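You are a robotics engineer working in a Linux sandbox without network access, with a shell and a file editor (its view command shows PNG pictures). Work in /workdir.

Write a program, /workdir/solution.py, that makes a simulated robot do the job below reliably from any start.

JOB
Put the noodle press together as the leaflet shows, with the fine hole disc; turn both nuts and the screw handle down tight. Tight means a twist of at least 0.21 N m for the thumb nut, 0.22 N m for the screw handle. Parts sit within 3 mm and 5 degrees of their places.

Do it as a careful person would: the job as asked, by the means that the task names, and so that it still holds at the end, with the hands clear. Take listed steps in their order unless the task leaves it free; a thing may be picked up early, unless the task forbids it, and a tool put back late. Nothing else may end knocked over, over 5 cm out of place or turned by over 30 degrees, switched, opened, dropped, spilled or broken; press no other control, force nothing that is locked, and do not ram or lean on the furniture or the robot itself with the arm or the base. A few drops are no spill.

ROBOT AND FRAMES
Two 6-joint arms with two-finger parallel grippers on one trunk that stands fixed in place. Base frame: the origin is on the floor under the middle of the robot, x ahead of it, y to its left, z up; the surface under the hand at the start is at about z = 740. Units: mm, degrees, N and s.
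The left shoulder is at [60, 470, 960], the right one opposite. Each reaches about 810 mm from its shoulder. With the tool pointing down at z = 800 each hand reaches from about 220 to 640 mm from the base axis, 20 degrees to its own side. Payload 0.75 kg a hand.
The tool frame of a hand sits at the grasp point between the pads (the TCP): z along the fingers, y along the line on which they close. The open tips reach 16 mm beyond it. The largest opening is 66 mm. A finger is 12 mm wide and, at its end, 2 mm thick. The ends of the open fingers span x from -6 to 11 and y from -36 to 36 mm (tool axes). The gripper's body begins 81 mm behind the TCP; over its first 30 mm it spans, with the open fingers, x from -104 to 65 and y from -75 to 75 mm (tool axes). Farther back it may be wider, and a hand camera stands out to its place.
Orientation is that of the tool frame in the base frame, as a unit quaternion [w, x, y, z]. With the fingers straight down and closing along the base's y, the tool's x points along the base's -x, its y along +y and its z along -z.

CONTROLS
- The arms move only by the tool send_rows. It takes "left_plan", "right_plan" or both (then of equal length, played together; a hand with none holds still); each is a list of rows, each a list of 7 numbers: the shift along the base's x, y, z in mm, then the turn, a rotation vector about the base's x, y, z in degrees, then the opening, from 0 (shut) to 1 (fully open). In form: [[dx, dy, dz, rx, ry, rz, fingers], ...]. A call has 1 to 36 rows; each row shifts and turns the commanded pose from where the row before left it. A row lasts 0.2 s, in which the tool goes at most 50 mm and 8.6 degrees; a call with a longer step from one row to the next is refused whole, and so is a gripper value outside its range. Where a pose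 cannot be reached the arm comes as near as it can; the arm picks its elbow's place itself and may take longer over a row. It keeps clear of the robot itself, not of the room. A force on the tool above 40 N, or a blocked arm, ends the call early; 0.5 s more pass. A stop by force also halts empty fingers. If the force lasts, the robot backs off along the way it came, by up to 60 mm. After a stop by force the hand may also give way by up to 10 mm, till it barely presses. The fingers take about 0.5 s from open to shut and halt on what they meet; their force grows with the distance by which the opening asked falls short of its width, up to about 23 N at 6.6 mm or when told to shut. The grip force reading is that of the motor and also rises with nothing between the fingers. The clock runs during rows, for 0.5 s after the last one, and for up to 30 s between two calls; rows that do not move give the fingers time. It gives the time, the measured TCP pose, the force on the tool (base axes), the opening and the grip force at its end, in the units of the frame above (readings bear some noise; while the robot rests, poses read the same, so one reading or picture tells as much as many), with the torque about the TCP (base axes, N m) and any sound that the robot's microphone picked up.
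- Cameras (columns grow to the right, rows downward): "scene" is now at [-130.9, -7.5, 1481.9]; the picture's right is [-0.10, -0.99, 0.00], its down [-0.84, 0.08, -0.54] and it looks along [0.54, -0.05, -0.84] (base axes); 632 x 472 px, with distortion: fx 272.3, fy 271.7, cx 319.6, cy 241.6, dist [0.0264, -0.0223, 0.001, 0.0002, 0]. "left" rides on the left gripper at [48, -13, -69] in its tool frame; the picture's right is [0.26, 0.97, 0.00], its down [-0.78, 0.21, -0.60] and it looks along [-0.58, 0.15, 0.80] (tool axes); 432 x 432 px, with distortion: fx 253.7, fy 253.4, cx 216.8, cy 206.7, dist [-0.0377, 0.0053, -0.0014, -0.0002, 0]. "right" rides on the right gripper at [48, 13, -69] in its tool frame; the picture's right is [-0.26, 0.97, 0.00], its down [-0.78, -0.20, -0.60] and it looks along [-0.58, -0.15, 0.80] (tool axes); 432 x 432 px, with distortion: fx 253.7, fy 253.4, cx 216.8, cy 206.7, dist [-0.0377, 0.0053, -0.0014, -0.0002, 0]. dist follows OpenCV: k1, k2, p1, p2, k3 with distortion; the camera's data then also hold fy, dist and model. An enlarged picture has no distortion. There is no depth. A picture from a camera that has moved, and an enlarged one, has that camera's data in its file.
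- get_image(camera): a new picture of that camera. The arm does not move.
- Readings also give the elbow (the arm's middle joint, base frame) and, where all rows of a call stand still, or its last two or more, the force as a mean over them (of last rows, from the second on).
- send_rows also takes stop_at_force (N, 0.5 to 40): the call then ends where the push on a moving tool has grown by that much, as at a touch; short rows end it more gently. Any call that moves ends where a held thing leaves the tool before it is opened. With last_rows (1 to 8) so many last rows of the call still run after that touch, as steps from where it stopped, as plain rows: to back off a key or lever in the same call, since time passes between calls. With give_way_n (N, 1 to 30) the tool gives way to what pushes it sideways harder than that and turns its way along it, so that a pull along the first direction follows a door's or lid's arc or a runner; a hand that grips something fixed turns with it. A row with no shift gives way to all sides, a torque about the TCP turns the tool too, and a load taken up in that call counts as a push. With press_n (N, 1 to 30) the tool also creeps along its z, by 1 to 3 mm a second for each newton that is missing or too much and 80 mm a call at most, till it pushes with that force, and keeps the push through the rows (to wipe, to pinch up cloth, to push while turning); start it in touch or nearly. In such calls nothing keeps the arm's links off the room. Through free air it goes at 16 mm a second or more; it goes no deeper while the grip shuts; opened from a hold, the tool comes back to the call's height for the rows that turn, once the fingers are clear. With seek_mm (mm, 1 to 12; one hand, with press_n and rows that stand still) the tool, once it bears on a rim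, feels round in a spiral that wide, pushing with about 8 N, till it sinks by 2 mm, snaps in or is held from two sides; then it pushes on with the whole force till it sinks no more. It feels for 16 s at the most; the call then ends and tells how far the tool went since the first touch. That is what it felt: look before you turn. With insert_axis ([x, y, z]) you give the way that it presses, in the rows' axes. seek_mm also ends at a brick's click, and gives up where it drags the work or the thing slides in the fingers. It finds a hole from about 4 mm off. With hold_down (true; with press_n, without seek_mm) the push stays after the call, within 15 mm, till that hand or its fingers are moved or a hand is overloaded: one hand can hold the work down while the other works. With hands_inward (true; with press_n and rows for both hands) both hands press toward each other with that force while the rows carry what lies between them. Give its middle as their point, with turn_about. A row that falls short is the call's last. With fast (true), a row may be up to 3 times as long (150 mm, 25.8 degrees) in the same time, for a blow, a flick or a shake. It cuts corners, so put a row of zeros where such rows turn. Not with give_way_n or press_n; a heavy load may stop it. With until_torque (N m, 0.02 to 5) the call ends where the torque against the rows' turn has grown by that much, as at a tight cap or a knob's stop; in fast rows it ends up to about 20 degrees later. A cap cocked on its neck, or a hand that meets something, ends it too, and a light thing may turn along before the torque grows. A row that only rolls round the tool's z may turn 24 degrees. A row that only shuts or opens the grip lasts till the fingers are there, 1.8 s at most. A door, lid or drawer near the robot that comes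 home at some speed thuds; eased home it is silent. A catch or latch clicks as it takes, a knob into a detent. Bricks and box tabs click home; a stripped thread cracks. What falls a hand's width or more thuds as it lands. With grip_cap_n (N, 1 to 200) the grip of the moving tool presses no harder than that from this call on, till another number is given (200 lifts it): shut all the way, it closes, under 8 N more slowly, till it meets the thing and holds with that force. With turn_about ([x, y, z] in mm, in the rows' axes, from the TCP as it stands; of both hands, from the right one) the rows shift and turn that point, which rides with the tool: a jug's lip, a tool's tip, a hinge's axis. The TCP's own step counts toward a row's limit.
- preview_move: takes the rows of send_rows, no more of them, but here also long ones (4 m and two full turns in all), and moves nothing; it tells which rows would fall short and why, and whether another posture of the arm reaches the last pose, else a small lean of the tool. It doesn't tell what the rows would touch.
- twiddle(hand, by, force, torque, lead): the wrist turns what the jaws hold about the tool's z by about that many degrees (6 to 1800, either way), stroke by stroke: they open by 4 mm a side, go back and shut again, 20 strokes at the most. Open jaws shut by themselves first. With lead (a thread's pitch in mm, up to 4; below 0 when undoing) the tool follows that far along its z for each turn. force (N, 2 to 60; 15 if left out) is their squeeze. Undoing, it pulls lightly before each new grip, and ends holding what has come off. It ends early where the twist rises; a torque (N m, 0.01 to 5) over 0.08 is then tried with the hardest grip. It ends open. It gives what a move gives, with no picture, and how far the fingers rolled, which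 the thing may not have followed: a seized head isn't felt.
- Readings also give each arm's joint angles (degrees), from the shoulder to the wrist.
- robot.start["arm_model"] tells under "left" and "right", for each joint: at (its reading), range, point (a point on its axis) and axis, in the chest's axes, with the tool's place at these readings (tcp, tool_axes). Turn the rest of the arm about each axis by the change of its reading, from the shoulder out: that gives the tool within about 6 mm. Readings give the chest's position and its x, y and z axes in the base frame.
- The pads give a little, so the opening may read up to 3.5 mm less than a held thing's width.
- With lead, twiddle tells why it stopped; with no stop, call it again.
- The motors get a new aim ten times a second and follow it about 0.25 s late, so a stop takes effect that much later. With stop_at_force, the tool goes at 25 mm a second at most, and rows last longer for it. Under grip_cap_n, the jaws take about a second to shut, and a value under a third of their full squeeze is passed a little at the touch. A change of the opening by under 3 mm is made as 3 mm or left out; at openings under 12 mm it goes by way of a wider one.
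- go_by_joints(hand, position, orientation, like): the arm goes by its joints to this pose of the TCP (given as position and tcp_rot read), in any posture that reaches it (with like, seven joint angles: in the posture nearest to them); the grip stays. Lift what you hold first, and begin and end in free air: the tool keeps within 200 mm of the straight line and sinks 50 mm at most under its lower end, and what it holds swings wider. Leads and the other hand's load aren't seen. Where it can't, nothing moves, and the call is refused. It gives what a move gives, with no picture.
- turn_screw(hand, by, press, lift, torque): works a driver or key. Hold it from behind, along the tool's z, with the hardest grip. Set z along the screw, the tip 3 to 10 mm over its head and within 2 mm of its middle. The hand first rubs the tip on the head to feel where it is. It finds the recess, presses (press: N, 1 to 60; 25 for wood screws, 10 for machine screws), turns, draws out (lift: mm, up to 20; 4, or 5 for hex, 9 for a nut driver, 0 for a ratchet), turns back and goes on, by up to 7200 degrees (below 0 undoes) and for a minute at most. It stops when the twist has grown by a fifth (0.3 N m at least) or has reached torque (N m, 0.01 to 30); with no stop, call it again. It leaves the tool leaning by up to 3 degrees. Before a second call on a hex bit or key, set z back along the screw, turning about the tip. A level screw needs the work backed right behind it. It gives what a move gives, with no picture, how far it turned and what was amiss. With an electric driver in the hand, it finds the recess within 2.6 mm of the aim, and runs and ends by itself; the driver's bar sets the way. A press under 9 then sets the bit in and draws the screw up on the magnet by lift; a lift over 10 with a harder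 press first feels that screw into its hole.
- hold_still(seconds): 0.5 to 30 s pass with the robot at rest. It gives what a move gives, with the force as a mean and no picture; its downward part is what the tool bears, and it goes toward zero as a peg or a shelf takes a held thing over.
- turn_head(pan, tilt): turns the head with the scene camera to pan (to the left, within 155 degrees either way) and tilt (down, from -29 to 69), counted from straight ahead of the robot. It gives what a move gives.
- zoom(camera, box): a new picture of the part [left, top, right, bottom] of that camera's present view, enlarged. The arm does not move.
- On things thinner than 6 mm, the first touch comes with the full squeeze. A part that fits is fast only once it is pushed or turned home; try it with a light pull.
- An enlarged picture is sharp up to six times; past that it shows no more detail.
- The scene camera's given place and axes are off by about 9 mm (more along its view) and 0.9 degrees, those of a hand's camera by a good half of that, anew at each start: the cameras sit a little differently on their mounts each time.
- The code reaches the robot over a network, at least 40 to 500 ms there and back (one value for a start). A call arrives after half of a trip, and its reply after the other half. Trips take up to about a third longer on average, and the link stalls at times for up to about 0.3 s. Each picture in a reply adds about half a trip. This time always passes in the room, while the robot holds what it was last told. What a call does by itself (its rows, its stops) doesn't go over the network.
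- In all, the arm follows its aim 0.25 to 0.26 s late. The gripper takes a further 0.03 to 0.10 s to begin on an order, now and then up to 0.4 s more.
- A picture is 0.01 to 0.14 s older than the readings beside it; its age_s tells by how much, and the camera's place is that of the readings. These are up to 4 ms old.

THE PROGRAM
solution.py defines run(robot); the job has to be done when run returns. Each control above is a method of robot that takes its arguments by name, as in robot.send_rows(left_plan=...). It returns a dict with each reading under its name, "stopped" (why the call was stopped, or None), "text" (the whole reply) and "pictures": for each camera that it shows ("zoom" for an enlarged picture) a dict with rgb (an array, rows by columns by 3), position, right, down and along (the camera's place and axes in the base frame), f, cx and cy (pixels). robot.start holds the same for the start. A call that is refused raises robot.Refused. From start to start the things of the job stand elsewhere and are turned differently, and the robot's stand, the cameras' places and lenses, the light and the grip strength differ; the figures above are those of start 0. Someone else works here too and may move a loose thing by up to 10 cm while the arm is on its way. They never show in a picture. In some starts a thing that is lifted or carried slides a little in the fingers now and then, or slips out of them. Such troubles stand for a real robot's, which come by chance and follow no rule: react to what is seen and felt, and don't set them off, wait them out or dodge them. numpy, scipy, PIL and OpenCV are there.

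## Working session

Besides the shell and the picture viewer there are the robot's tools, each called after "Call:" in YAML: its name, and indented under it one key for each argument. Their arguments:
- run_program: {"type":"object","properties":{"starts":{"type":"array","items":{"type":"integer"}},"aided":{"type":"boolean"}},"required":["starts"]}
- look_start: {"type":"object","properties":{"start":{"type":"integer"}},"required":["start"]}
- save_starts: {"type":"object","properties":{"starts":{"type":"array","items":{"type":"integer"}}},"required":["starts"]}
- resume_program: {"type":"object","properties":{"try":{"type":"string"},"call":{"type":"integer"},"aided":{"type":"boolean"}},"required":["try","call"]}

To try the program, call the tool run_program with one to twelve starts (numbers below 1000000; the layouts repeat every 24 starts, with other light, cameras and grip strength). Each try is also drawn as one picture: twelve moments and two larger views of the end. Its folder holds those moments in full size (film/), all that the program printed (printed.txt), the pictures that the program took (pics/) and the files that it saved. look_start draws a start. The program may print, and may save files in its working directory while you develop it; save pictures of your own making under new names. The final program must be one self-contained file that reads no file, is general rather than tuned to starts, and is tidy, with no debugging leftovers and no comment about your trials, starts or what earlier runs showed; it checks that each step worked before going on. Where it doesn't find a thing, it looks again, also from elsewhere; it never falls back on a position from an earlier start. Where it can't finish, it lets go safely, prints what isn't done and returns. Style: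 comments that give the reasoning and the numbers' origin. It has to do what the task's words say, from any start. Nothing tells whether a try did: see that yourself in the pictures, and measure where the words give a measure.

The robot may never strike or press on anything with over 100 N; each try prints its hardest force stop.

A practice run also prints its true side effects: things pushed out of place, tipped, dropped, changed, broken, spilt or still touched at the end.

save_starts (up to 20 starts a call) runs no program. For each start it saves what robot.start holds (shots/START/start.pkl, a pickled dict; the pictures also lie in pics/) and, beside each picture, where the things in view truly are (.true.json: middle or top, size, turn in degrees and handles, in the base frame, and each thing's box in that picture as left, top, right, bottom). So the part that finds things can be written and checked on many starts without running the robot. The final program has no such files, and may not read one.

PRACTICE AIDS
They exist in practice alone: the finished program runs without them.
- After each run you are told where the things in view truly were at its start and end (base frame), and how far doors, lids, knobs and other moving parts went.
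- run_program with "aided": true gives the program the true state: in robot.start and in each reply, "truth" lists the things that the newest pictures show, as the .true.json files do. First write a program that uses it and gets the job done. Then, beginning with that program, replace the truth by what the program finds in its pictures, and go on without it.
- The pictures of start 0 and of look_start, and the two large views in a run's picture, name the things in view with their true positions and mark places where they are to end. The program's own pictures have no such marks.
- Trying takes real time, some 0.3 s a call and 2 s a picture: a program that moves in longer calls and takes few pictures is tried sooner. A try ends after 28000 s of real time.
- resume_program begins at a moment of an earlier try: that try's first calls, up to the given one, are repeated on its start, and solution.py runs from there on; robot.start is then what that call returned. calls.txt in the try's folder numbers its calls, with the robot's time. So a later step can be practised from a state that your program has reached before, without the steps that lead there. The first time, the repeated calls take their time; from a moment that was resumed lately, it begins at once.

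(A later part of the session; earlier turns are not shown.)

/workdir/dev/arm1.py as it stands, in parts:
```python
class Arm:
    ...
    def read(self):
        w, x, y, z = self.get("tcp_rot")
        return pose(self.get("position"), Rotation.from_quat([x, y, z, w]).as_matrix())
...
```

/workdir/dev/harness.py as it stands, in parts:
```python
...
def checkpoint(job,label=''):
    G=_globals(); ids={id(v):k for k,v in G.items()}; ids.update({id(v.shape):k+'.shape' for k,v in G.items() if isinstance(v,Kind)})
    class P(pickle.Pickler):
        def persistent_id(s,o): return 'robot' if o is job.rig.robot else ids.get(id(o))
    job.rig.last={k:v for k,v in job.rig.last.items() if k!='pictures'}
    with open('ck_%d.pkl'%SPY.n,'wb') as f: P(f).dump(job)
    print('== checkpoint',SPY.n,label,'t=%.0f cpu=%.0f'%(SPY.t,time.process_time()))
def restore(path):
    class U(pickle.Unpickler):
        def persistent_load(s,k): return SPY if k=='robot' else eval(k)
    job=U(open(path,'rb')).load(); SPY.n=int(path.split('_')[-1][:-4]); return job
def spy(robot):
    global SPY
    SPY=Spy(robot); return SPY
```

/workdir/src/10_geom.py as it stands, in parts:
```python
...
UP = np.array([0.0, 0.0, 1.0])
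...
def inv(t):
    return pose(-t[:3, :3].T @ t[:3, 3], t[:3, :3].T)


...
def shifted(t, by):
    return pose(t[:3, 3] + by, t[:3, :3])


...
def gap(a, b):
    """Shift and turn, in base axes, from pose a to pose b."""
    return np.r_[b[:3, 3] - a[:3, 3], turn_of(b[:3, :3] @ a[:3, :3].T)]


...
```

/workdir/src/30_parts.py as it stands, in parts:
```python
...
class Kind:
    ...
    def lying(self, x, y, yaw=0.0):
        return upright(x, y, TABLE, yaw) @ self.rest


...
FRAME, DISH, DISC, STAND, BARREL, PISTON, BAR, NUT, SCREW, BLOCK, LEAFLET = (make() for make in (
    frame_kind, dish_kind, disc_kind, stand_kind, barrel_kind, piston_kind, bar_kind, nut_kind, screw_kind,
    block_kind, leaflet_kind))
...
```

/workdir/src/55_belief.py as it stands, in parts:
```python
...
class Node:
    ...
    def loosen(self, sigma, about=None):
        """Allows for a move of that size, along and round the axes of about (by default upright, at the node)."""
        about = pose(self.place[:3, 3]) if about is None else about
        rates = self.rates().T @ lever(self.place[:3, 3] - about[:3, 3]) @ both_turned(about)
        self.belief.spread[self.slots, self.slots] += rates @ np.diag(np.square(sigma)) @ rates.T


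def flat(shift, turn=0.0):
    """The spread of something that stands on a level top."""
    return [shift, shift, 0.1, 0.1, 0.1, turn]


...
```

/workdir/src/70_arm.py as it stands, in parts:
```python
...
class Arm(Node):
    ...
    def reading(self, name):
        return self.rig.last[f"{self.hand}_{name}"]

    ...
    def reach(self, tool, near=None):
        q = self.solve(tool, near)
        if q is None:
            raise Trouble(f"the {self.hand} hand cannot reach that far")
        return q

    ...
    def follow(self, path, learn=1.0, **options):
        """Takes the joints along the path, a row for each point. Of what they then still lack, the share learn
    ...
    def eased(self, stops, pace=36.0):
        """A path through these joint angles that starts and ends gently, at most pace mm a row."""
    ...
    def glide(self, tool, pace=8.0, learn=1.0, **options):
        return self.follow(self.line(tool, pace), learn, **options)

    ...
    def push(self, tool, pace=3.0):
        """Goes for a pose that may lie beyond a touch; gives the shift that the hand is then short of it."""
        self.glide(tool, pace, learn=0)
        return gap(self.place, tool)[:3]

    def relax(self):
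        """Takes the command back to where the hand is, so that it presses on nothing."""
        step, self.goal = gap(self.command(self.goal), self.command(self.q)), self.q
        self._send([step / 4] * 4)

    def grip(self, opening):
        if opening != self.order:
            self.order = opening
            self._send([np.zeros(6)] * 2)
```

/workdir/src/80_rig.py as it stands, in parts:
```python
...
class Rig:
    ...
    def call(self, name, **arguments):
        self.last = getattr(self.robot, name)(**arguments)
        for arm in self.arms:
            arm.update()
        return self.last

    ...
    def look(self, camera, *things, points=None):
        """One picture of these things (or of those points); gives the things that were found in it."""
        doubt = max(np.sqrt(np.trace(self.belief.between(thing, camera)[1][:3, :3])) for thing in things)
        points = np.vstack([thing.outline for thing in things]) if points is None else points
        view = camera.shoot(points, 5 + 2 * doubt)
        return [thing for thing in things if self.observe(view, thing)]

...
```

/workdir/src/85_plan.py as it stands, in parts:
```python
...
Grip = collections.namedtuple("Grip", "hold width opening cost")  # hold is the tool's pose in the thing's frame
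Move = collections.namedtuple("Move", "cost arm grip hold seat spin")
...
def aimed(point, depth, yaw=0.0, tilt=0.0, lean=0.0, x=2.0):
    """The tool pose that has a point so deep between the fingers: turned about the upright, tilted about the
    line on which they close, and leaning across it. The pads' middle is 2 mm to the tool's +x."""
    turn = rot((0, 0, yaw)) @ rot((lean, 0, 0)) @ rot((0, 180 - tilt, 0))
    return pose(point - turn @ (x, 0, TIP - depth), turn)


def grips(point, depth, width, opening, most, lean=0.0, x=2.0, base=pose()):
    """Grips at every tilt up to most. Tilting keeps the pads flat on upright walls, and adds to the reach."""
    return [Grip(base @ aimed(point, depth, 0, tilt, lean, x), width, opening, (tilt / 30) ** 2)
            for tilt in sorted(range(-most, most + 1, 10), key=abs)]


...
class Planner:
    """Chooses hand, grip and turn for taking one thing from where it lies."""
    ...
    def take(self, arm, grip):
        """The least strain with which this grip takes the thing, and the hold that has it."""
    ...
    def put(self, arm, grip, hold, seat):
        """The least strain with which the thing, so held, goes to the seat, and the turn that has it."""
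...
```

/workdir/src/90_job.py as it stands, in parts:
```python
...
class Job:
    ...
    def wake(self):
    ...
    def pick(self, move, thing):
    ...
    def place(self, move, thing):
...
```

```bash
cd /workdir && cat src/85_plan.py src/90_job.py dev/harness.py dev/show.py dev/expE.py dev/draw.py dev/tools.py tools/build.sh
```

```text
# ---------------------------------------------------------------- where to take a thing, and how to get it to its place

Grip = collections.namedtuple("Grip", "hold width opening cost")  # hold is the tool's pose in the thing's frame
Move = collections.namedtuple("Move", "cost arm grip hold seat spin")
HOVER = 6.0  # the height over a rim from which a thing is lowered


def aimed(point, depth, yaw=0.0, tilt=0.0, lean=0.0, x=2.0):
    """The tool pose that has a point so deep between the fingers: turned about the upright, tilted about the
    line on which they close, and leaning across it. The pads' middle is 2 mm to the tool's +x."""
    turn = rot((0, 0, yaw)) @ rot((lean, 0, 0)) @ rot((0, 180 - tilt, 0))
    return pose(point - turn @ (x, 0, TIP - depth), turn)


def grips(point, depth, width, opening, most, lean=0.0, x=2.0, base=pose()):
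    """Grips at every tilt up to most. Tilting keeps the pads flat on upright walls, and adds to the reach."""
    return [Grip(base @ aimed(point, depth, 0, tilt, lean, x), width, opening, (tilt / 30) ** 2)
            for tilt in sorted(range(-most, most + 1, 10), key=abs)]


GRIPS = {
    # The dish is too wide, so it is pinched by its wall, which leans out by 29 degrees.
    DISH: grips((0, 46, 11), 4.5, 2.5, 14, 20, -29) + grips((0, -46, 11), 4.5, 2.5, 14, 20, 29),
    DISC: grips((0, 0, 2), 4, 51, WIDEST, 40),
    BARREL: grips((0, 0, 44), 9, 50, WIDEST, 50),
    PISTON: grips((0, 0, 65), 9, 17.8, 40, 50),
    BAR: grips((0, 0, 8.5), 4.5, 30, 50, 30),
    # A nut is turned about the tool's z, so that has to be its axis.
    NUT: grips((0, 0, 10), 4.5, 29.7, 50, 40, x=0),
    # The lying screw is taken by its shank, from either side of its handle.
    SCREW: [grip for side in (90, -90) for yaw in (90, -90) for grip in
            grips((0, 0, 0), 7, 12, 34, 30, base=pose((0, 0, 42), (side, 0, 0)) @ upright(0, 0, 0, yaw))],
}
HANDLE = Grip(aimed((0, 0, 90), 11, x=0), 18, 40, 0)


def spins(kind):
    """The turns about its own axis that leave a thing looking the same."""
    return range(0, 360, kind.period or 10)


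def spun(angle):
    return upright(0, 0, 0, angle)


def way_out(tool):
    """The steepest direction in which the fingers leave a thing without brushing it."""
    return unit(UP - tool[:3, 1] * tool[2, 1])


class Seat:
    """Where a thing is to go: a pose on a parent (None for the table). Over that, in mm: gate is the rim that
    it has to pass, lift the height over the rim from which the hand first looks, and drop where it is let go."""

    def __init__(self, parent, local, gate=0.0, lift=40.0, drop=0.0, sideways=0.0, plumb=False):
        self.parent, self.local, self.gate, self.lift, self.drop = parent, local, gate, lift, drop
        self.sideways, self.plumb = sideways, plumb

    @property
    def place(self):
        return self.local if self.parent is None else self.parent.place @ self.local

    def way(self, spin, hold):
        """The tool's poses on the way in; the last but one hovers over the rim."""
        tool = self.place @ spun(spin) @ hold
        way = [shifted(tool, (self.gate + HOVER) * UP), shifted(tool, self.drop * UP)]
        if self.sideways:
            side = self.place[:3, 1] * np.sign(self.place[:3, 1] @ (tool - self.place)[:3, 3])
            way.insert(0, shifted(way[0], self.sideways * side + 6 * UP))
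        return [shifted(way[0], self.lift * UP)] + way


class Planner:
    """Chooses hand, grip and turn for taking one thing from where it lies."""

    def __init__(self, rig, thing, place=None):
        self.rig, self.thing, self.place = rig, thing, thing.place if place is None else place
        self.obstacles = {arm: rig.obstacles(arm, [thing]) for arm in rig.arms}
        self._takes = {}

    def take(self, arm, grip):
        """The least strain with which this grip takes the thing, and the hold that has it."""
        if (arm, id(grip)) not in self._takes:
            options = [(np.inf, None)]
            for hold in (spun(spin) @ grip.hold for spin in spins(self.thing.kind)):
                tool = self.place @ hold
                if tool[2, 2] < -0.5:
                    way = [shifted(tool, by * way_out(tool)) for by in (70, 30, 0)]
                    options.append((self.rig.strain(arm, way, self.obstacles[arm], grip.opening), hold))
            self._takes[arm, id(grip)] = min(options, key=lambda option: option[0])
        return self._takes[arm, id(grip)]

    def put(self, arm, grip, hold, seat):
        """The least strain with which the thing, so held, goes to the seat, and the turn that has it."""
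        options = []
        for spin in range(0, 360, 10) if seat.parent is None and seat.local[2, 2] > 0.9 else spins(self.thing.kind):
            way = seat.way(spin, hold)
            way[-1] = shifted(way[-1], 3 * UP)  # at the very end the fingers may all but touch
            options.append((self.rig.strain(arm, way, self.obstacles[arm], released(grip), least=1), spin))
        return min(options)

    def direct(self, seat, arms):
        """The best move straight to the seat; None if there is none."""
        best = Move(np.inf, *[None] * 5)
        for arm, grip in itertools.product(arms, GRIPS[self.thing.kind]):
            if grip.cost < best.cost and not (seat.plumb and grip.cost):
                cost, hold = self.take(arm, grip)
                if cost + grip.cost < best.cost:
                    more, spin = self.put(arm, grip, hold, seat)
                    if cost + grip.cost + more < best.cost:
                        best = Move(cost + grip.cost + more, arm, grip, hold, seat, spin)
        return best if best.arm else None


def released(grip):
    """The opening that lets go."""
    return min(grip.width + 12, grip.opening)
# ---------------------------------------------------------------- the job

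class Job:
    def __init__(self, robot):
        self.rig = Rig(robot)
        new = functools.partial(Thing, self.rig.belief)
        self.leaflet, self.frame, self.block = new(LEAFLET), new(FRAME), new(BLOCK)
        self.dish, self.barrel, self.piston, self.bar, self.screw = map(new, (DISH, BARREL, PISTON, BAR, SCREW))
        self.discs, self.nuts = [new(DISC), new(DISC)], [new(NUT), new(NUT)]
        # Large things are searched for first: a small one may fit a part of a large one.
        self.loose = [self.frame, self.bar, self.dish, self.screw, self.barrel, self.block, self.piston,
                      *self.discs, *self.nuts]

    def wake(self):
        rig = self.rig
        for arm in rig.arms:
            arm.follow(arm.eased([arm.goal, PARK]))
        view = rig.head.panorama(np.r_[grid(*ZONE.T, (TABLE, TABLE + 100)), [[850, 0, TABLE + 290]]])
        rig.discover(view, [self.leaflet], np.array([[560, -350], [900, 350]]))
        rig.discover(view, self.loose)
        self.discs.sort(key=lambda disc: -hole_count(view, disc))
        for arm in rig.arms:
            self.calibrate(arm)

    def calibrate(self, arm):
        rig = self.rig
        rig.travel(arm, np.array([-35 * np.sign(arm.link.shoulder[1]), -10, 100, 0, 90, 0]))
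        for opening in (10, 33, WIDEST):
            arm.grip(opening)
            view = View(arm.camera.enlarge((40, 90), (382, 432)), arm.camera)
            rig.observe(view, arm)
        for rolls in ((-30, 0, 30), (-120, -90, 90, 120)):
            q = rig.vantage(arm, apply(self.frame.place, (0, 0, 80)), 330, rolls)
            if q is not None:
                rig.travel(arm, q)
                view = arm.camera.shoot()
                for thing in sorted(rig.things, key=lambda thing: thing is not self.frame):
                    if arm.camera.sees(thing.outline)[1].mean() > 0.7:
                        rig.observe(view, thing)
        rig.park(arm)

    # ---- taking and putting

    def pick(self, move, thing):
        rig, arm = self.rig, move.arm

        def over(height):
            tool = thing.place @ move.hold
            return shifted(tool, height * way_out(tool))

        def look():
            thing.loosen(flat(1, 1))
            if not rig.look(arm.camera, thing):
                raise Trouble(f"the {thing.name} is not where it was")

        rig.park(rig.other(arm))
        arm.grip(move.grip.opening)
        rig.travel(arm, arm.reach(over(70)))
        look()
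        arm.glide(over(28), 12)
        look()
        for _ in range(3):
            arm.settle(over(16), -10 * way_out(arm.place))
            look()
            if norm(gap(arm.place, over(16))[:2]) < 1:
                break
        arm.glide(over(0), 5)
        look()
        self.close_on(arm, thing, move.grip)
        arm.glide(shifted(arm.place, 25 * UP), 6)
        self.look_at_load(arm)

    def close_on(self, arm, thing, grip):
        arm.grip(0)
        # The pads give, so the opening reads up to 3.5 mm less than the width.
        if not -4.5 < arm.opening - grip.width < 2 or arm.opening < 0.4:
            raise Trouble(f"the fingers missed the {thing.name}")
        # Closing has drawn the thing to the middle between the fingers.
        off = (inv(arm.place) @ thing.place @ grip.hold)[1, 3] if thing.kind.period else 0
        thing.put(arm, thing.place, [1, 1.5, 1, 2, 2, 1], arm.place)
        arm.load = thing

    def look_at_load(self, arm):
        for doubt in (0, 5):
            arm.load.loosen([doubt, 0, doubt, doubt, 2 * doubt, 0], arm.place)
            if self.rig.look(arm.camera, arm.load):
                return
        raise Trouble(f"the {arm.load.name} is not as it should be in the fingers")

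    def line_up(self, arm, seat, spin, within):
        """Brings the held thing to rest just over the rim of its seat, true to the picture."""
        rig, thing = self.rig, arm.load

        def hover():
            return seat.way(spin, inv(thing.local))[-2]

        for _ in range(4):
            arm.settle(hover())
            points = np.r_[thing.outline, thing.outline - (HOVER + 12) * UP]
            if len(rig.look(arm.camera, seat.parent, thing, points=points)) < 2:
                raise Trouble(f"the {thing.name} and its seat do not both show")
            if norm(gap(thing.place, seat.place)[:2]) < within:
                break

    def bring(self, arm, seat, spin):
        rig, thing = self.rig, arm.load

        def way():
            return seat.way(spin, inv(thing.local))

        rig.travel(arm, arm.reach(way()[0]))
        thing.loosen([1, 0.2, 1, 1, 2, 0.5], arm.place)
        self.look_at_load(arm)
        for k in range(1, len(way()) - 1):
            if not rig.look(arm.camera, self.frame):
                raise Trouble("the frame is not where it was")
            arm.glide(way()[k], 10)
        rig.look(arm.camera, self.frame, seat.parent)

    def place(self, move, thing):
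        rig, arm, seat = self.rig, move.arm, move.seat
        self.bring(arm, seat, move.spin)
        self.line_up(arm, seat, move.spin, 0.7)
        start = arm.place
        depth = (start - seat.way(move.spin, inv(thing.local))[-1])[2, 3] + (0 if seat.drop else 3)
        for d in sorted({min(depth, HOVER + 7), depth}):
            short = arm.push(shifted(start, -d * UP))
            print("push", d, short, arm.reading("ft_force"), gap(seat.place, thing.place))
        arm.relax()
        arm.grip(released(move.grip))
        arm.load = None
        thing.put(seat.parent, seat.place @ spun(move.spin), [1.5, 1.5, 1, 1.5, 1.5, 0.5])
        arm.glide(shifted(arm.place, 25 * way_out(arm.place)), 6)
        rig.look(arm.camera, self.frame)
        rig.look(arm.camera, thing)
        print("seated", thing.name, gap(seat.place, thing.place))
# ======== DEV HARNESS ========
import pickle,time,os,traceback
exec(open('/workdir/dev/draw.py').read())
class Spy:
    def __init__(s,robot): s._r=robot; s.start=robot.start; s.n=0; s.truth={}; s.t=0; s._note(robot.start)
    def _note(s,r):
        s.t=r.get('time',s.t)
        if r.get('truth'): s.now=r['truth']
    def __getattr__(s,name):
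        f=getattr(s._r,name)
        def g(**kw):
            s.n+=1; r=f(**kw); s._note(r)
            if r.get('stopped'): print('  !! stop at call',s.n,name,r['stopped'])
            if 'sound' in r.get('text','').lower() or 'heard' in r.get('text','').lower(): print('  !! sound at',s.n,[l for l in r['text'].split('\n') if 'sound' in l.lower() or 'heard' in l.lower()])
            if name not in('send_rows','zoom','hold_still'): print('  >>',name,kw,[l for l in r['text'].split('\n') if not l.startswith(('left_','right_','chest','head','time'))])
            return r
        return g
SPY=None; LOGV=[]
_locate=locate
def locate(*a):
    f=_locate(*a); LOGV.append(f); del LOGV[:-3]; return f
_observe=Rig.observe
def observe(self,view,node,*a,**k):
    before=node.place; cam=view.camera; rel0=inv(cam.place)@node.place
    ok=_observe(self,view,node,*a,**k); f=LOGV[-1]
    name=getattr(node,'name','fingers'); d=gap(before,f.place)
    tr=''
    if hasattr(SPY,'now') and node not in self.arms:
        T=[t for t in SPY.now if NAMES.get(t['name']) is node.kind]
        if T:
            t=min(T,key=lambda t:norm(node.middle-t['centre'])); tr=' err %s tilt %.1f/%s'%(np.round(node.middle-t['centre'],1),tilt_of(node.place),t.get('tilt'))
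    print('    [%d] %s sees %-7s %s sc %.2f n %d sur %.1f d %s%s'%(SPY.n,cam.name,name,'ok' if ok else 'NO',f.score,f.count,f.surprise,np.round(d,1),tr))
    os.makedirs('ov',exist_ok=True)
    shape=jaws(node.opening) if node in self.arms else node.shape
    if cam.arm or view.width<700:
        items=[(t.shape,t.place) for t in self.things]+[(jaws(a.opening),a.place) for a in self.arms]
        pickle.dump(dict(jpg=cv2.imencode('.png',view.rgb)[1] if not os.path.exists('ov/%04d.pkl'%SPY.n) or 1 else None,f=view.f,cx=view.cx,cy=view.cy,place=view.place,
            things=[(t.kind.name,t.place) for t in self.things],jaws=[(a.opening,a.place) for a in self.arms],name=name,fit=f.place,ok=ok),open('ov/%04d.pkl'%SPY.n,'wb'))
    elif not os.path.exists('ov/%04d.jpg'%SPY.n): cv2.imwrite('ov/%04d.jpg'%SPY.n,view.rgb[...,::-1])
    return ok
Rig.observe=observe
_settle=Arm.settle
def settle(self,tool,*a,**k):
    n=SPY.n; _settle(self,tool,*a,**k); print('    settle %s in %d: %s'%(self.hand,SPY.n-n,gap(self.place,tool)))
Arm.settle=settle
def _globals():
    return {k:v for k,v in globals().items() if isinstance(v,(Kind,type)) and getattr(v,'__module__',None)==Kind.__module__}
def checkpoint(job,label=''):
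    G=_globals(); ids={id(v):k for k,v in G.items()}; ids.update({id(v.shape):k+'.shape' for k,v in G.items() if isinstance(v,Kind)})
    class P(pickle.Pickler):
        def persistent_id(s,o): return 'robot' if o is job.rig.robot else ids.get(id(o))
    job.rig.last={k:v for k,v in job.rig.last.items() if k!='pictures'}
    with open('ck_%d.pkl'%SPY.n,'wb') as f: P(f).dump(job)
    print('== checkpoint',SPY.n,label,'t=%.0f cpu=%.0f'%(SPY.t,time.process_time()))
def restore(path):
    class U(pickle.Unpickler):
        def persistent_load(s,k): return SPY if k=='robot' else eval(k)
    job=U(open(path,'rb')).load(); SPY.n=int(path.split('_')[-1][:-4]); return job
def spy(robot):
    global SPY
    SPY=Spy(robot); return SPY
# usage: show.py run call [call...]  -> /tmp/a.png with overlays
exec(open('/workdir/dev/tools.py').read())
K={k.name:k for k in list(globals().values()) if isinstance(k,Kind)}
class C: place=np.eye(4); arm=None
ims=[]; up=float(os.environ.get('UP',1)); d=glob.glob('/workdir/runs/'+sys.argv[1]+'*')[0]
for n in sys.argv[2:]:
    e=pickle.load(open(d+'/ov/%04d.pkl'%int(n),'rb')); C.place=e['place']
    v=View(dict(rgb=cv2.imdecode(e['jpg'],1),f=e['f'],cx=e['cx'],cy=e['cy']),C)
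    it=[(K[k].shape,p) for k,p in e['things']]+[(jaws(o),p) for o,p in e['jaws']]
    im=overlay(v,[] if os.environ.get('RAW') else it,up,it); cv2.putText(im,'%s %s %s'%(n,e['name'],e['ok']),(3,14),0,.5,(255,0,0),1); ims.append(im)
montage(ims,min(len(ims),int(os.environ.get('COLS',3))))
def run(robot):
    job=Job(spy(robot)); rig=job.rig
    job.wake(); checkpoint(job,'awake'); F=job.frame
    for thing,seat in((job.dish,Seat(F,pose((0,0,12)),0,60,sideways=100)),(job.discs[0],Seat(F,pose((0,0,74)),16,70,drop=18)),(job.barrel,Seat(F,pose((0,0,77)),13,55)),(job.piston,Seat(job.barrel,pose(),60,30))):
        t=time.time(); m=Planner(rig,thing).direct(seat,rig.arms)
        print('PLAN',thing.name,m and (m.cost,m.arm.hand,m.grip.cost,m.spin),time.time()-t)
        if m is None: break
        job.pick(m,thing); checkpoint(job,'picked'); job.place(m,thing); checkpoint(job,'placed')
    for a in rig.arms: rig.park(a)
np.set_printoptions(precision=2,suppress=True,linewidth=200)
def overlay(view,items,up=2,others=()):
    im=cv2.resize(view.rgb,None,fx=up,fy=up,interpolation=cv2.INTER_CUBIC)
    im=(255*(im/255.)**0.7).astype(np.uint8)
    for shape,place in items:
        t=Trace(view,shape,place,[o for o in others if o[0] is not shape or o[1] is not place],spacing=5,most=1000)
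        if not len(t): continue
        px,_,_=t.pixels(place)
        for (u,v),w in zip((px+.5)*up-.5,t.weight):
            cv2.circle(im,(int(round(u*16)),int(round(v*16))),12,(255,0,255) if w>=.6 else (0,255,255),-1,cv2.LINE_AA,4)
    return im
def montage(ims,cols,path='/tmp/a.png'):
    from PIL import Image
    w=max(i.shape[1] for i in ims); h=max(i.shape[0] for i in ims)
    W=Image.new('RGB',(w*cols,h*((len(ims)+cols-1)//cols)))
    for k,i in enumerate(ims): W.paste(Image.fromarray(i),(w*(k%cols),h*(k//cols)))
    W.save(path)
NAMES={'press frame':FRAME,'catch dish':DISH,'fine hole disc':DISC,'star disc':DISC,'press barrel':BARREL,'press piston':PISTON,'cross bar':BAR,'thumb nut':NUT,'screw handle':SCREW}
import pickle,glob,sys,os,time
for _f in sorted(glob.glob('/workdir/src/*.py')):
    exec(compile(open(_f).read(),_f,'exec'))
exec(open('/workdir/dev/draw.py').read())
#!/usr/bin/env python3
import glob,sys,os
os.chdir('/workdir')
s='\n\n\n'.join(open(f).read().strip('\n') for f in sorted(glob.glob('src/*.py'))+sys.argv[1:])+'\n'
exec(compile(s,'s','exec'),{'__name__':'s'}); open('solution.py','w').write(s); print(s.count('\n'),'lines')
```

```bash
cd /workdir && tail -60 runs/018_start0/printed.txt; UP=1.3 python3 dev/show.py 018 50 53 55 58 2>&1 | tail -3; ls runs/018_start0/ov | tail -20
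```

```text
    [23] left sees bar     ok sc 0.50 n 17 sur 0.0 d [-0.1 -0.  -0.   0.   0.  -0. ] err [-5.2 -3.8  6.1] tilt 0.0/0
    [23] left sees screw   NO sc 0.45 n 37 sur 0.3 d [ 0.5 -0.1 -0.6  0.  -0.1 -0. ] err [-5.7 -3.6 -0.4] tilt 93.0/93
    [23] left sees piston  ok sc 0.56 n 43 sur 0.0 d [-0.1 -0.   0.1 -0.   0.  -0. ] err [-4.6 -2.5 -5.5] tilt 0.0/0
    [23] left sees nut     ok sc 0.63 n 28 sur 0.0 d [ 0.1 -0.  -0.2 -0.  -0.  -0. ] err [-6.  -2.7  1.7] tilt 0.0/0
    [23] left sees nut     NO sc 0.00 n 0 sur 0.0 d [0. 0. 0. 0. 0. 0.] err [-5.2 -2.2  1.7] tilt 0.0/0
    [25] left sees frame   ok sc 0.69 n 464 sur 3.2 d [-1.4  3.8 -2.7  0.5  0.3  0.1] err [-3.6 -1.8  0.5] tilt 0.0/0
    [25] left sees leaflet ok sc 0.63 n 372 sur 1.3 d [-0.3  0.4  1.3 -0.1 -0.1  0.1]
    [25] left sees dish    NO sc 0.00 n 0 sur 0.0 d [0. 0. 0. 0. 0. 0.] err [-6.1 -2.4  0.5] tilt 0.0/0
    [25] left sees barrel  ok sc 0.79 n 100 sur 0.1 d [-0.1  0.   0.5  0.   0.   0. ] err [-5.7 -1.3  0. ] tilt 0.0/0
    [25] left sees nut     ok sc 0.69 n 30 sur 0.0 d [ 0.1 -0.  -0.1  0.  -0.  -0.2] err [-5.8 -2.5  1.7] tilt 0.0/0
    [29] right sees fingers ok sc 0.74 n 206 sur 6.6 d [ 0.3 -5.1  4.8 -0.1  0.  -0.6]
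    [31] right sees fingers ok sc 0.78 n 224 sur 1.2 d [ 0.9  0.2 -1.8 -0.1 -0.  -0.1]
    [33] right sees fingers ok sc 0.84 n 200 sur 2.0 d [ 0.2  0.1 -0.5 -0.   0.   0. ]
    [35] right sees frame   ok sc 0.80 n 475 sur 4.1 d [-6.2 -8.7 -4.3 -0.3  2.2 -2.1] err [-1.2  0.2  0.5] tilt 0.0/0
    [35] right sees leaflet ok sc 0.76 n 432 sur 0.3 d [ 0.3 -0.   0.5 -0.  -0.   0. ]
    [35] right sees dish    NO sc 0.00 n 0 sur 0.0 d [0. 0. 0. 0. 0. 0.] err [-3.8 -0.8  0.5] tilt 0.0/0
    [35] right sees barrel  ok sc 0.77 n 85 sur 0.1 d [-0.  -0.3  0.2 -0.   0.   0. ] err [-3.1  0.2  0. ] tilt 0.0/0
    [35] right sees disc    ok sc 0.90 n 27 sur 0.0 d [ 0.1 -0.  -0.2 -0.  -0.   0. ] err [-3.4 -0.5  0.5] tilt 0.0/0
    [37] right sees frame   ok sc 0.86 n 441 sur 3.1 d [ 0.6  4.   0.2  0.3  0.3 -0.2] err [0.3 0.9 0.5] tilt 0.0/0
    [37] right sees dish    ok sc 0.70 n 77 sur 1.0 d [ 0.4 -0.  -1.9 -0.2 -0.  -0. ] err [-4.1 -0.1  0.5] tilt 0.0/0
    [37] right sees barrel  ok sc 0.63 n 52 sur 0.2 d [-0.  -0.2 -0.2 -0.  -0.  -0. ] err [-2.   0.3  0. ] tilt 0.0/0
    [37] right sees piston  ok sc 0.74 n 78 sur 1.5 d [ 0.5 -1.1  0.8 -0.1 -0.   0.1] err [ 0.8 -0.6 -5.5] tilt 0.0/0
    [37] right sees disc    ok sc 0.86 n 17 sur 0.0 d [ 0.   0.  -0.1 -0.  -0.  -0. ] err [-3.2 -0.1  0.5] tilt 0.0/0
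    [37] right sees disc    ok sc 0.97 n 16 sur 0.0 d [-0.  -0.  -0.1 -0.  -0.   0. ] err [  -2.6 -100.2    0.5] tilt 0.0/0
    [37] right sees nut     NO sc 0.00 n 0 sur 0.0 d [0. 0. 0. 0. 0. 0.] err [-1.2 -0.6  1.7] tilt 0.0/0
    [37] right sees nut     ok sc 0.68 n 31 sur 0.0 d [ 0.   0.1 -0.1  0.   0.   0. ] err [0.3 0.5 1.7] tilt 0.0/0
== checkpoint 38 awake t=65 cpu=21
PLAN dish (np.float64(4.779946988714506), 'left', 0.4444444444444444, 110) 0.3522343635559082
    [41] left sees dish    ok sc 0.83 n 447 sur 3.6 d [ 3.4 -1.4  4.5  0.3  0.4 -0.1] err [ 0.  -0.8  0.5] tilt 0.0/0
    [43] left sees dish    ok sc 0.80 n 505 sur 0.4 d [-0.  -0.3  0.3  0.  -0.1  0.1] err [-0.  -1.1  0.5] tilt 0.0/0
    settle left in 3: [-0.39  0.41  0.58 -0.13  0.08  0.04]
    [47] left sees dish    ok sc 0.81 n 454 sur 0.1 d [ 0.1 -0.1 -0.1 -0.  -0.  -0. ] err [ 0.  -1.1  0.5] tilt 0.0/0
    settle left in 5: [ 0.18 -0.57  1.   -0.2  -0.31  0.11]
    [53] left sees dish    ok sc 0.80 n 437 sur 0.1 d [ 0.1  0.2  0.1  0.  -0.   0. ] err [ 0.  -1.   0.5] tilt 0.0/0
    [55] left sees dish    ok sc 0.77 n 374 sur 0.5 d [ 0.1 -0.3 -0.3  0.  -0.  -0. ] err [ 0.1 -1.3  0.5] tilt 0.1/0
    [58] left sees dish    ok sc 0.69 n 253 sur 30.3 d [-0.6  1.6  6.  -4.6  6.7  0.3] err [ 0.1 -0.8  0.4] tilt 8.1/8
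== checkpoint 58 picked t=93 cpu=22
  !! stop at call 59 send_rows stopped in row 10 (left hand): the held thing left the tool; the commanded pose is now the measured one
Traceback (most recent call last):
  File "solution.py", line 1661, in run
    job.pick(m,thing); checkpoint(job,'picked'); job.place(m,thing); checkpoint(job,'placed')
                                                 ~~~~~~~~~^^^^^^^^^
  File "solution.py", line 1574, in place
    self.bring(arm, seat, move.spin)
    ~~~~~~~~~~^^^^^^^^^^^^^^^^^^^^^^
  File "solution.py", line 1563, in bring
    rig.travel(arm, arm.reach(way()[0]))
    ~~~~~~~~~~^^^^^^^^^^^^^^^^^^^^^^^^^^
  File "solution.py", line 1296, in travel
    arm.follow(arm.eased(stops, 28 if arm.load else 38))
    ~~~~~~~~~~^^^^^^^^^^^^^^^^^^^^^^^^^^^^^^^^^^^^^^^^^^
  File "solution.py", line 1047, in follow
    stopped = self._send(rows + [np.zeros(6)], **options)
  File "solution.py", line 1015, in _send
    raise Trouble("a thing slipped out of the fingers")
<run_path>.Trouble: a thing slipped out of the fingers
    e=pickle.load(open(d+'/ov/%04d.pkl'%int(n),'rb')); C.place=e['place']
                  ~~~~^^^^^^^^^^^^^^^^^^^^^^^^^^^^^^
FileNotFoundError: [Errno 2] No such file or directory: '/workdir/runs/018_start0/ov/0050.pkl'
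0014.jpg
0017.pkl
0019.pkl
0021.pkl
0023.pkl
0025.pkl
0029.pkl
0031.pkl
0033.pkl
0035.pkl
0037.pkl
0041.pkl
0043.pkl
0047.pkl
0053.pkl
0055.pkl
0058.pkl
```

```bash
cd /workdir && UP=1.3 COLS=2 python3 dev/show.py 018 53 55 58 41 && echo ok; cat runs/018_start0/calls.txt | sed -n 54,60p | cut -c1-600
```

```text
ok
54 89.9 s send_rows
55 90.0 s zoom
56 91.4 s send_rows
57 93.1 s send_rows
58 93.2 s zoom
59 96.5 s send_rows
```

View /tmp/a.png

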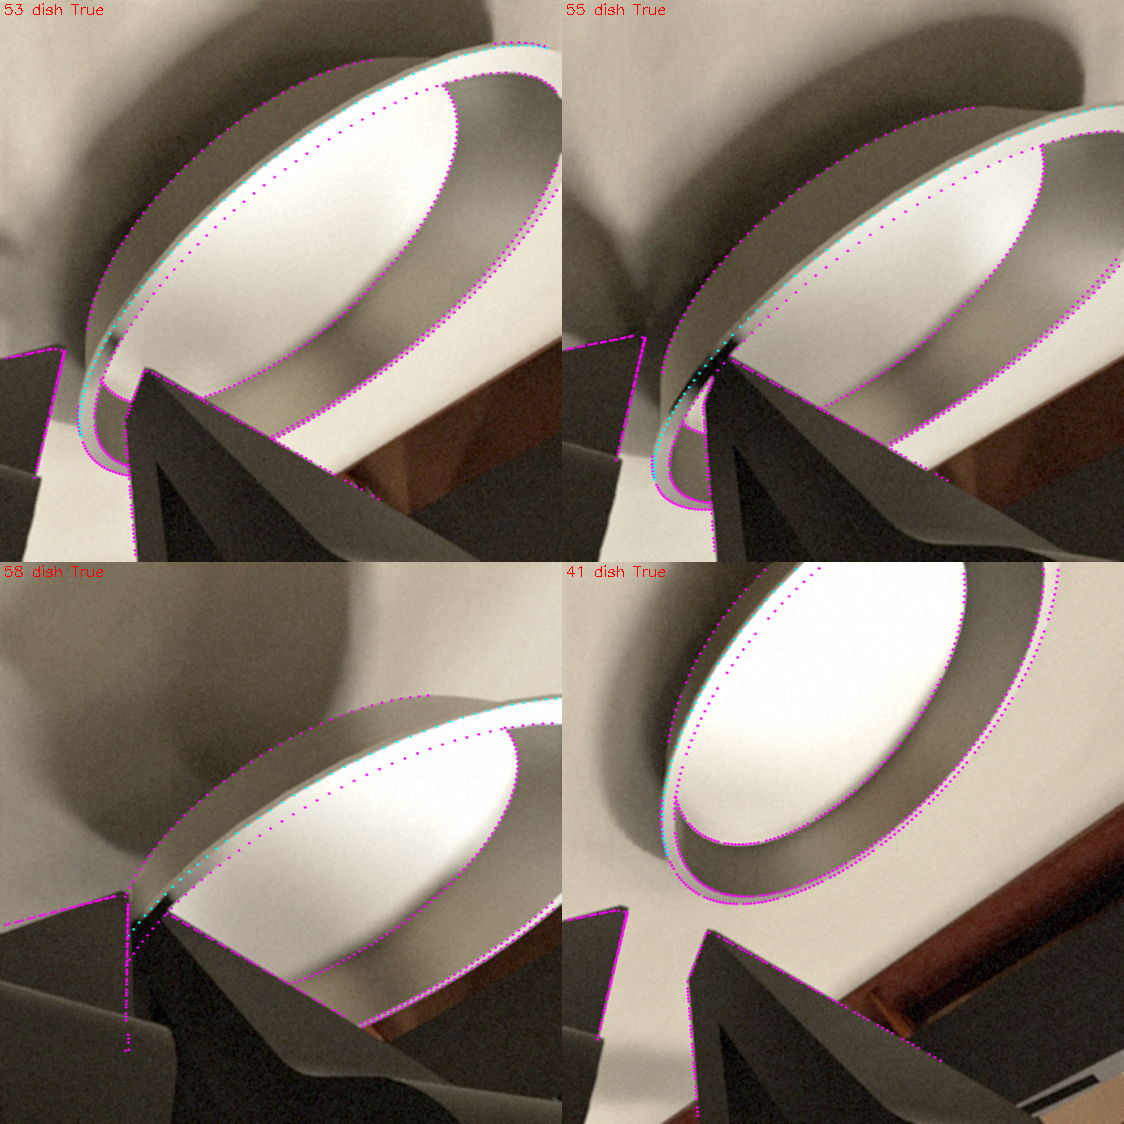

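View /workdir/start0/pics/000_scene.png

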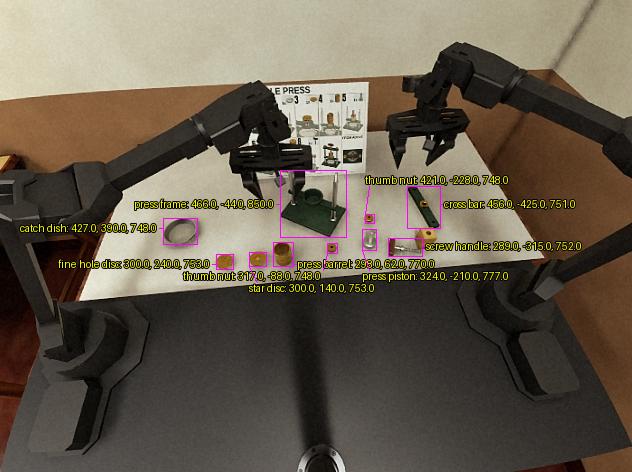

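```bash
cd /workdir && cat > dev/expF.py <<'EOF'
def run(robot):
    spy(robot); job=restore('/workdir/runs/018_start0/ck_38.pkl'); rig=job.rig
    rig.call('hold_still',seconds=0.5)
    thing=job.dish; arm=rig.arms[0]
    for pt,depth,tilt,lean in (((0,46,11),4.5,0,-29),((0,46,11),8,0,-29),((0,46,11),8,0,-38),((0,46,11),8,0,-20)):
        g=Grip(aimed(pt,depth,0,tilt,lean),2.5,14,0)
        cost,hold=Planner(rig,thing).take(arm,g)
        print('GRIP',pt,depth,tilt,lean,cost)
        if not np.isfinite(cost): continue
        m=Move(0,arm,g,hold,None,0)
        try:
            job.pick(m,thing)
            low=shifted(arm.place,-25*UP)
            def tell(l):
                thing.loosen([2,0.5,2,3,5,1],arm.place); rig.look(arm.camera,thing)
                print('   ',l,'open',arm.reading('opening'),'force',arm.reading('finger_force'),'slip',gap(hold,inv(thing.local)))
            tell('lifted')
            arm.glide(shifted(arm.place,40*UP),8); tell('higher')
            rig.call('hold_still',seconds=10); tell('waited')
            p=arm.place
            arm.follow(arm.eased([arm.goal,arm.reach(shifted(p,(0,-80,50)),arm.goal),arm.goal],28)); tell('moved')
            arm.glide(shifted(low,10*UP)); arm.push(low); arm.relax(); arm.grip(14)
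            arm.load=None; thing.put(None,DISH.lying(*thing.place[:2,3]),flat(3)); arm.glide(shifted(arm.place,30*UP))
        except Trouble as e:
            print('TROUBLE',e); arm.load=None; arm.grip(14); thing.put(None,DISH.lying(*thing.place[:2,3]),flat(20)); arm.glide(shifted(arm.place,30*UP)); rig.look(arm.camera,thing)
EOF
tools/build.sh dev/harness.py dev/expF.py
```

```text
1678 lines
```

Call:
resume_program:
  try: "018_start0"
  call: 38
  aided: true

```text
start 0: the program ran to its end; ended at 85 s after 18 calls; force stops 0; side effects: none; picture: runs/019_start0/film.png
truly, at the start (base frame, mm): press frame middle [466.0, -44.0, 850.0], turned -123.0 degrees; catch dish middle [427.0, 390.0, 748.0], turned -143.0 degrees; fine hole disc middle [300.0, 240.0, 753.0], turned -90.0 degrees; press barrel middle [298.0, 62.0, 770.0], turned 52.0 degrees; press piston middle [324.0, -210.0, 777.0], turned 111.0 degrees; cross bar middle [456.0, -425.0, 751.0], turned -172.0 degrees; thumb nut middle [421.0, -228.0, 748.0], turned 3.0 degrees; thumb nut middle [317.0, -88.0, 748.0], turned -164.0 degrees; screw handle middle [289.0, -315.0, 752.0], turned 161.0 degrees; star disc middle [300.0, 140.0, 753.0], turned -90.0 degrees
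truly, at the end (base frame, mm): press frame middle [466.0, -44.0, 850.0], turned -123.0 degrees; catch dish middle [428.0, 395.0, 748.0], turned -130.0 degrees; fine hole disc middle [300.0, 240.0, 753.0], turned -90.0 degrees; press barrel middle [298.0, 62.0, 770.0], turned 52.0 degrees; press piston middle [324.0, -210.0, 777.0], turned 111.0 degrees; cross bar middle [456.0, -425.0, 751.0], turned -172.0 degrees; thumb nut middle [421.0, -228.0, 748.0], turned 3.0 degrees; thumb nut middle [317.0, -88.0, 748.0], turned -164.0 degrees; screw handle middle [289.0, -315.0, 752.0], turned 161.0 degrees; star disc middle [300.0, 140.0, 753.0], turned -90.0 degrees
GRIP (0, 46, 11) 4.5 0 -29 0.9520906669968847
    [42] left sees dish    ok sc 0.84 n 462 sur 3.8 d [ 5.  -1.7  3.9 -0.1  0.2 -0.2] err [ 0.4 -0.3  0.5] tilt 0.0/0
    [44] left sees dish    ok sc 0.84 n 366 sur 0.2 d [-0.1  0.1 -0.2  0.1 -0.1 -0. ] err [ 0.4 -0.3  0.5] tilt 0.0/0
    settle left in 1: [ 0.38  0.05  0.34 -0.22 -0.34 -0.1 ]
    [46] left sees dish    ok sc 0.84 n 365 sur 0.1 d [ 0. -0. -0.  0. -0. -0.] err [ 0.4 -0.3  0.5] tilt 0.0/0
    [48] left sees dish    ok sc 0.78 n 346 sur 0.2 d [-0.4  0.   0.2 -0.   0.   0. ] err [ 0.1 -0.3  0.5] tilt 0.0/0
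    [51] left sees dish    ok sc 0.45 n 299 sur 7.6 d [-0.6 -3.   5.2 -3.9  3.   0.9] err [-1.9 -2.3 -0.4] tilt 4.9/7
    [52] left sees dish    ok sc 0.49 n 305 sur 0.9 d [ 0.7 -0.2  0.1  0.5  0.9 -0.2] err [-1.1 -2.6 -0.3] tilt 5.1/7
    lifted open 3.6 force 23.4 slip [-0.46  0.97 -1.08  2.66 -4.33 -0.86]
  !! stop at call 53 send_rows stopped in row 6 (left hand): the held thing left the tool; the commanded pose is now the measured one
TROUBLE a thing slipped out of the fingers
    [56] left sees dish    ok sc 0.90 n 377 sur 1.3 d [ 1.   7.7  1.3 -0.1  0.1 -0. ] err [ 0.4 -0.4  0.5] tilt 0.0/0
GRIP (0, 46, 11) 8 0 -29 inf
GRIP (0, 46, 11) 8 0 -38 inf
GRIP (0, 46, 11) 8 0 -20 inf
```

```bash
cd /workdir && python3 - <<'EOF'
import re
s=open('dev/expF.py').read()
s=s.replace("for pt,depth,tilt,lean in (((0,46,11),4.5,0,-29),((0,46,11),8,0,-29),((0,46,11),8,0,-38),((0,46,11),8,0,-20)):","for pt,depth,tilt,lean in (((0,46,11),4.5,0,-29),((0,46,11),4.5,0,-29),((0,46,11),6.5,0,-22),((0,46,11),6.5,0,-10),((0,46,11),6.5,0,0),((0,46,11),4.5,0,-38)):")
s=s.replace("2.5,14,0)","2.5,12,0)")
open('dev/expF.py','w').write(s)
EOF
tools/build.sh dev/harness.py dev/expF.py
```

```text
1678 lines
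```

Call:
resume_program:
  try: "018_start0"
  call: 38
  aided: true

```text
start 0: the program ran to its end; ended at 254 s after 130 calls; force stops 0; side effects: none; picture: runs/020_start0/film.png
truly, at the start (base frame, mm): press frame middle [466.0, -44.0, 850.0], turned -123.0 degrees; catch dish middle [427.0, 390.0, 748.0], turned -143.0 degrees; fine hole disc middle [300.0, 240.0, 753.0], turned -90.0 degrees; press barrel middle [298.0, 62.0, 770.0], turned 52.0 degrees; press piston middle [324.0, -210.0, 777.0], turned 111.0 degrees; cross bar middle [456.0, -425.0, 751.0], turned -172.0 degrees; thumb nut middle [421.0, -228.0, 748.0], turned 3.0 degrees; thumb nut middle [317.0, -88.0, 748.0], turned -164.0 degrees; screw handle middle [289.0, -315.0, 752.0], turned 161.0 degrees; star disc middle [300.0, 140.0, 753.0], turned -90.0 degrees
truly, at the end (base frame, mm): press frame middle [466.0, -44.0, 850.0], turned -123.0 degrees; catch dish middle [420.0, 390.0, 748.0], turned -146.0 degrees; fine hole disc middle [300.0, 240.0, 753.0], turned -90.0 degrees; press barrel middle [298.0, 62.0, 770.0], turned 52.0 degrees; press piston middle [324.0, -210.0, 777.0], turned 111.0 degrees; cross bar middle [456.0, -425.0, 751.0], turned -172.0 degrees; thumb nut middle [421.0, -228.0, 748.0], turned 3.0 degrees; thumb nut middle [317.0, -88.0, 748.0], turned -164.0 degrees; screw handle middle [289.0, -315.0, 752.0], turned 161.0 degrees; star disc middle [300.0, 140.0, 753.0], turned -90.0 degrees
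 -0.7   0.01 -0.67 -0.73]
GRIP (0, 46, 11) 6.5 0 -10 0.7371645783433323
    [122] left sees dish    ok sc 0.92 n 417 sur 0.8 d [ 0.7  0.5  1.3 -0.1 -0.1  0. ] err [-0.4 -0.4  0.5] tilt 0.0/0
    [124] left sees dish    ok sc 0.88 n 332 sur 0.4 d [-0.1  0.3 -0.4 -0.  -0.1  0. ] err [-0.6 -0.2  0.5] tilt 0.0/0
    settle left in 3: [-0.43 -0.3  -0.68  0.11  0.01 -0.08]
    [128] left sees dish    ok sc 0.84 n 273 sur 0.1 d [-0.1 -0.2  0.1 -0.  -0.   0. ] err [-0.7 -0.4  0.5] tilt 0.1/0
    [130] left sees dish    ok sc 0.78 n 207 sur 0.4 d [ 0.4  0.3 -0.2  0.1  0.  -0. ] err [-0.4 -0.2  0.5] tilt 0.1/0
TROUBLE the fingers missed the dish
    [134] left sees dish    ok sc 0.88 n 309 sur 0.0 d [-1.   0.4  0.1  0.  -0.  -0. ] err [-0.5 -0.8  0.5] tilt 0.0/0
GRIP (0, 46, 11) 6.5 0 0 0.6641797923443451
    [137] left sees dish    ok sc 0.91 n 407 sur 0.6 d [-0.7  0.6  0.5  0.  -0.1  0. ] err [-1.  -0.4  0.5] tilt 0.0/0
    [139] left sees dish    ok sc 0.81 n 283 sur 0.1 d [ 0.1  0.2 -0.2  0.  -0.  -0. ] err [-1.  -0.3  0.5] tilt 0.0/0
    settle left in 2: [-0.06 -0.02  0.16 -0.08 -0.   -0.4 ]
    [142] left sees dish    ok sc 0.80 n 213 sur 0.1 d [ 0.2 -0.   0.1  0.  -0.   0. ] err [-0.8 -0.3  0.5] tilt 0.0/0
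    [144] left sees dish    ok sc 0.77 n 173 sur 0.1 d [-0.2  0.  -0.2 -0.  -0.  -0. ] err [-1.  -0.3  0.5] tilt 0.0/0
TROUBLE the fingers missed the dish
    [148] left sees dish    ok sc 0.76 n 275 sur 0.1 d [-1.1  1.2  0.2  0.  -0.  -0. ] err [-1.2 -0.1  0.5] tilt 0.0/0
GRIP (0, 46, 11) 4.5 0 -38 1.0685111513799568
    [151] left sees dish    ok sc 0.77 n 469 sur 0.9 d [ 1.  -1.   0.9 -0.   0.2  0.1] err [-0.4 -0.5  0.5] tilt 0.0/0
    [153] left sees dish    ok sc 0.79 n 358 sur 0.2 d [-0.4 -0.1  0.   0.1 -0.   0. ] err [-0.7 -0.6  0.5] tilt 0.0/0
    settle left in 5: [ 0.21  0.05  0.3  -0.03  0.02  0.04]
    [159] left sees dish    ok sc 0.80 n 353 sur 0.3 d [-0.2  0.  -0.3  0.1 -0.   0. ] err [-0.9 -0.6  0.5] tilt 0.0/0
    [161] left sees dish    ok sc 0.83 n 346 sur 0.1 d [ 0.1 -0.2  0.1 -0.  -0.  -0. ] err [-0.8 -0.8  0.5] tilt 0.0/0
    [164] left sees dish    NO sc 0.23 n 308 sur 4.2 d [-2.8  1.1  1.9 -0.1  3.5 -1.9] err [  3.1  -4.6 -12.1] tilt 0.2/17
    [165] left sees dish    NO sc 0.27 n 340 sur 0.9 d [ 2.2 -3.  -3.4 -1.9 -4.   3.3] err [  3.   -4.6 -12. ] tilt 0.2/17
TROUBLE the dish is not as it should be in the fingers
    [168] left sees dish    ok sc 0.91 n 352 sur 0.4 d [-4.9  0.1  0.5 -0.1  0.  -0. ] err [-0.7 -1.7  0.5] tilt 0.0/0
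```

```bash
cd /workdir && grep -v "settle\|  \[1[2-9]" runs/020_start0/printed.txt | cut -c1-170 | grep -v "sur 0\.[0-4]" | head -70
```

```text
GRIP (0, 46, 11) 4.5 0 -29 0.9520906669968847
    [42] left sees dish    ok sc 0.85 n 472 sur 3.8 d [ 5.1 -1.6  3.9 -0.1  0.2 -0.3] err [ 0.5 -0.3  0.5] tilt 0.0/0
    [55] left sees dish    ok sc 0.46 n 305 sur 8.2 d [-1.5 -3.   5.6 -3.8  3.4  0.6] err [-0.9 -3.4 -0.1] tilt 5.6/8
    [56] left sees dish    NO sc 0.35 n 305 sur 0.8 d [ 1.8 -0.6 -0.6 -0.1 -1.5  0.8] err [-0.8 -3.4 -0. ] tilt 5.6/8
    lifted open 3.6 force 23.4 slip [ 0.05  0.84 -0.36  3.29 -3.72 -0.83]
    higher open 3.6 force 22.9 slip [-0.16  1.15  0.35  3.28 -4.29 -0.76]
    waited open 3.6 force 23.6 slip [-0.27  1.18  0.44  3.22 -4.33 -0.76]
    moved open 3.6 force 23.2 slip [-0.5   1.29  0.47  3.1  -4.53 -0.72]
GRIP (0, 46, 11) 4.5 0 -29 0.951194872869184
    [70] left sees dish    ok sc 0.84 n 467 sur 1.2 d [ 1.4  2.4  1.3 -0.  -0.  -0. ] err [ 0.5 -0.5  0.5] tilt 0.0/0
    [79] left sees dish    ok sc 0.45 n 303 sur 8.3 d [-1.3 -2.4  5.5 -3.1  4.3  0.6] err [-2.3 -3.1  0.2] tilt 5.5/8
    lifted open 2.5 force 23.3 slip [-0.69  1.05 -0.51  2.69 -4.71 -0.41]
    higher open 2.5 force 22.8 slip [-0.94  1.29 -0.04  2.61 -5.09 -0.37]
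    waited open 2.5 force 23.1 slip [-1.02  1.41  0.29  2.59 -5.23 -0.36]
    moved open 2.5 force 23.9 slip [-1.27  1.39  0.07  2.42 -5.28 -0.33]
GRIP (0, 46, 11) 6.5 0 -22 0.8359425627835432
    [94] left sees dish    ok sc 0.88 n 480 sur 1.1 d [ 1.   1.9  1.3 -0.1  0.1 -0. ] err [-0.2 -2.   0.5] tilt 0.0/0
    [107] left sees dish    ok sc 0.90 n 318 sur 1.9 d [ 0.8 -1.   0.4  0.7  0.8  0.5] err [-0.8 -1.4 -0.5] tilt 1.6/1
    lifted open 2.5 force 22.9 slip [-1.09  0.96  1.04 -0.61 -0.75 -0.55]
    higher open 2.5 force 23.3 slip [-1.03  0.95  1.01 -0.55 -0.62 -0.57]
    waited open 2.5 force 22.9 slip [-1.01  0.95  0.99 -0.53 -0.48 -0.57]
    [114] left sees dish    ok sc 0.89 n 312 sur 0.8 d [ 0.7 -0.2  1.8 -0.5  0.2  0.2] err [-0.3 -1.3 -0.9] tilt 1.1/1
    moved open 2.2 force 22.8 slip [-1.72  0.82 -0.7   0.01 -0.67 -0.73]
GRIP (0, 46, 11) 6.5 0 -10 0.7371645783433323
TROUBLE the fingers missed the dish
GRIP (0, 46, 11) 6.5 0 0 0.6641797923443451
TROUBLE the fingers missed the dish
GRIP (0, 46, 11) 4.5 0 -38 1.0685111513799568
TROUBLE the dish is not as it should be in the fingers
```

```bash
cd /workdir && python3 - <<'EOF'
s=open('src/85_plan.py').read()
s=s.replace("""    # The dish is too wide, so it is pinched by its wall, which leans out by 29 degrees.
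    DISH: grips((0, 46, 11), 4.5, 2.5, 14, 20, -29) + grips((0, -46, 11), 4.5, 2.5, 14, 20, 29),""",
"""    # The dish is too wide, so it is pinched by its wall. It hangs level when the fingers lean out with the
    # wall's inner side, by 21 degrees.
    DISH: grips((0, 46, 11), 6.5, 3.5, 12, 20, -21) + grips((0, -46, 11), 6.5, 3.5, 12, 20, 21),""")
open('src/85_plan.py','w').write(s)
s=open('dev/expE.py').read()
s=s.replace("""    job=Job(spy(robot)); rig=job.rig
    job.wake(); checkpoint(job,'awake'); F=job.frame""","""    spy(robot); job=restore('/workdir/runs/018_start0/ck_38.pkl'); rig=job.rig; F=job.frame
    rig.call('hold_still',seconds=0.5)""")
open('dev/expE.py','w').write(s)
EOF
tools/build.sh dev/harness.py dev/expE.py
```

```text
1663 lines
```

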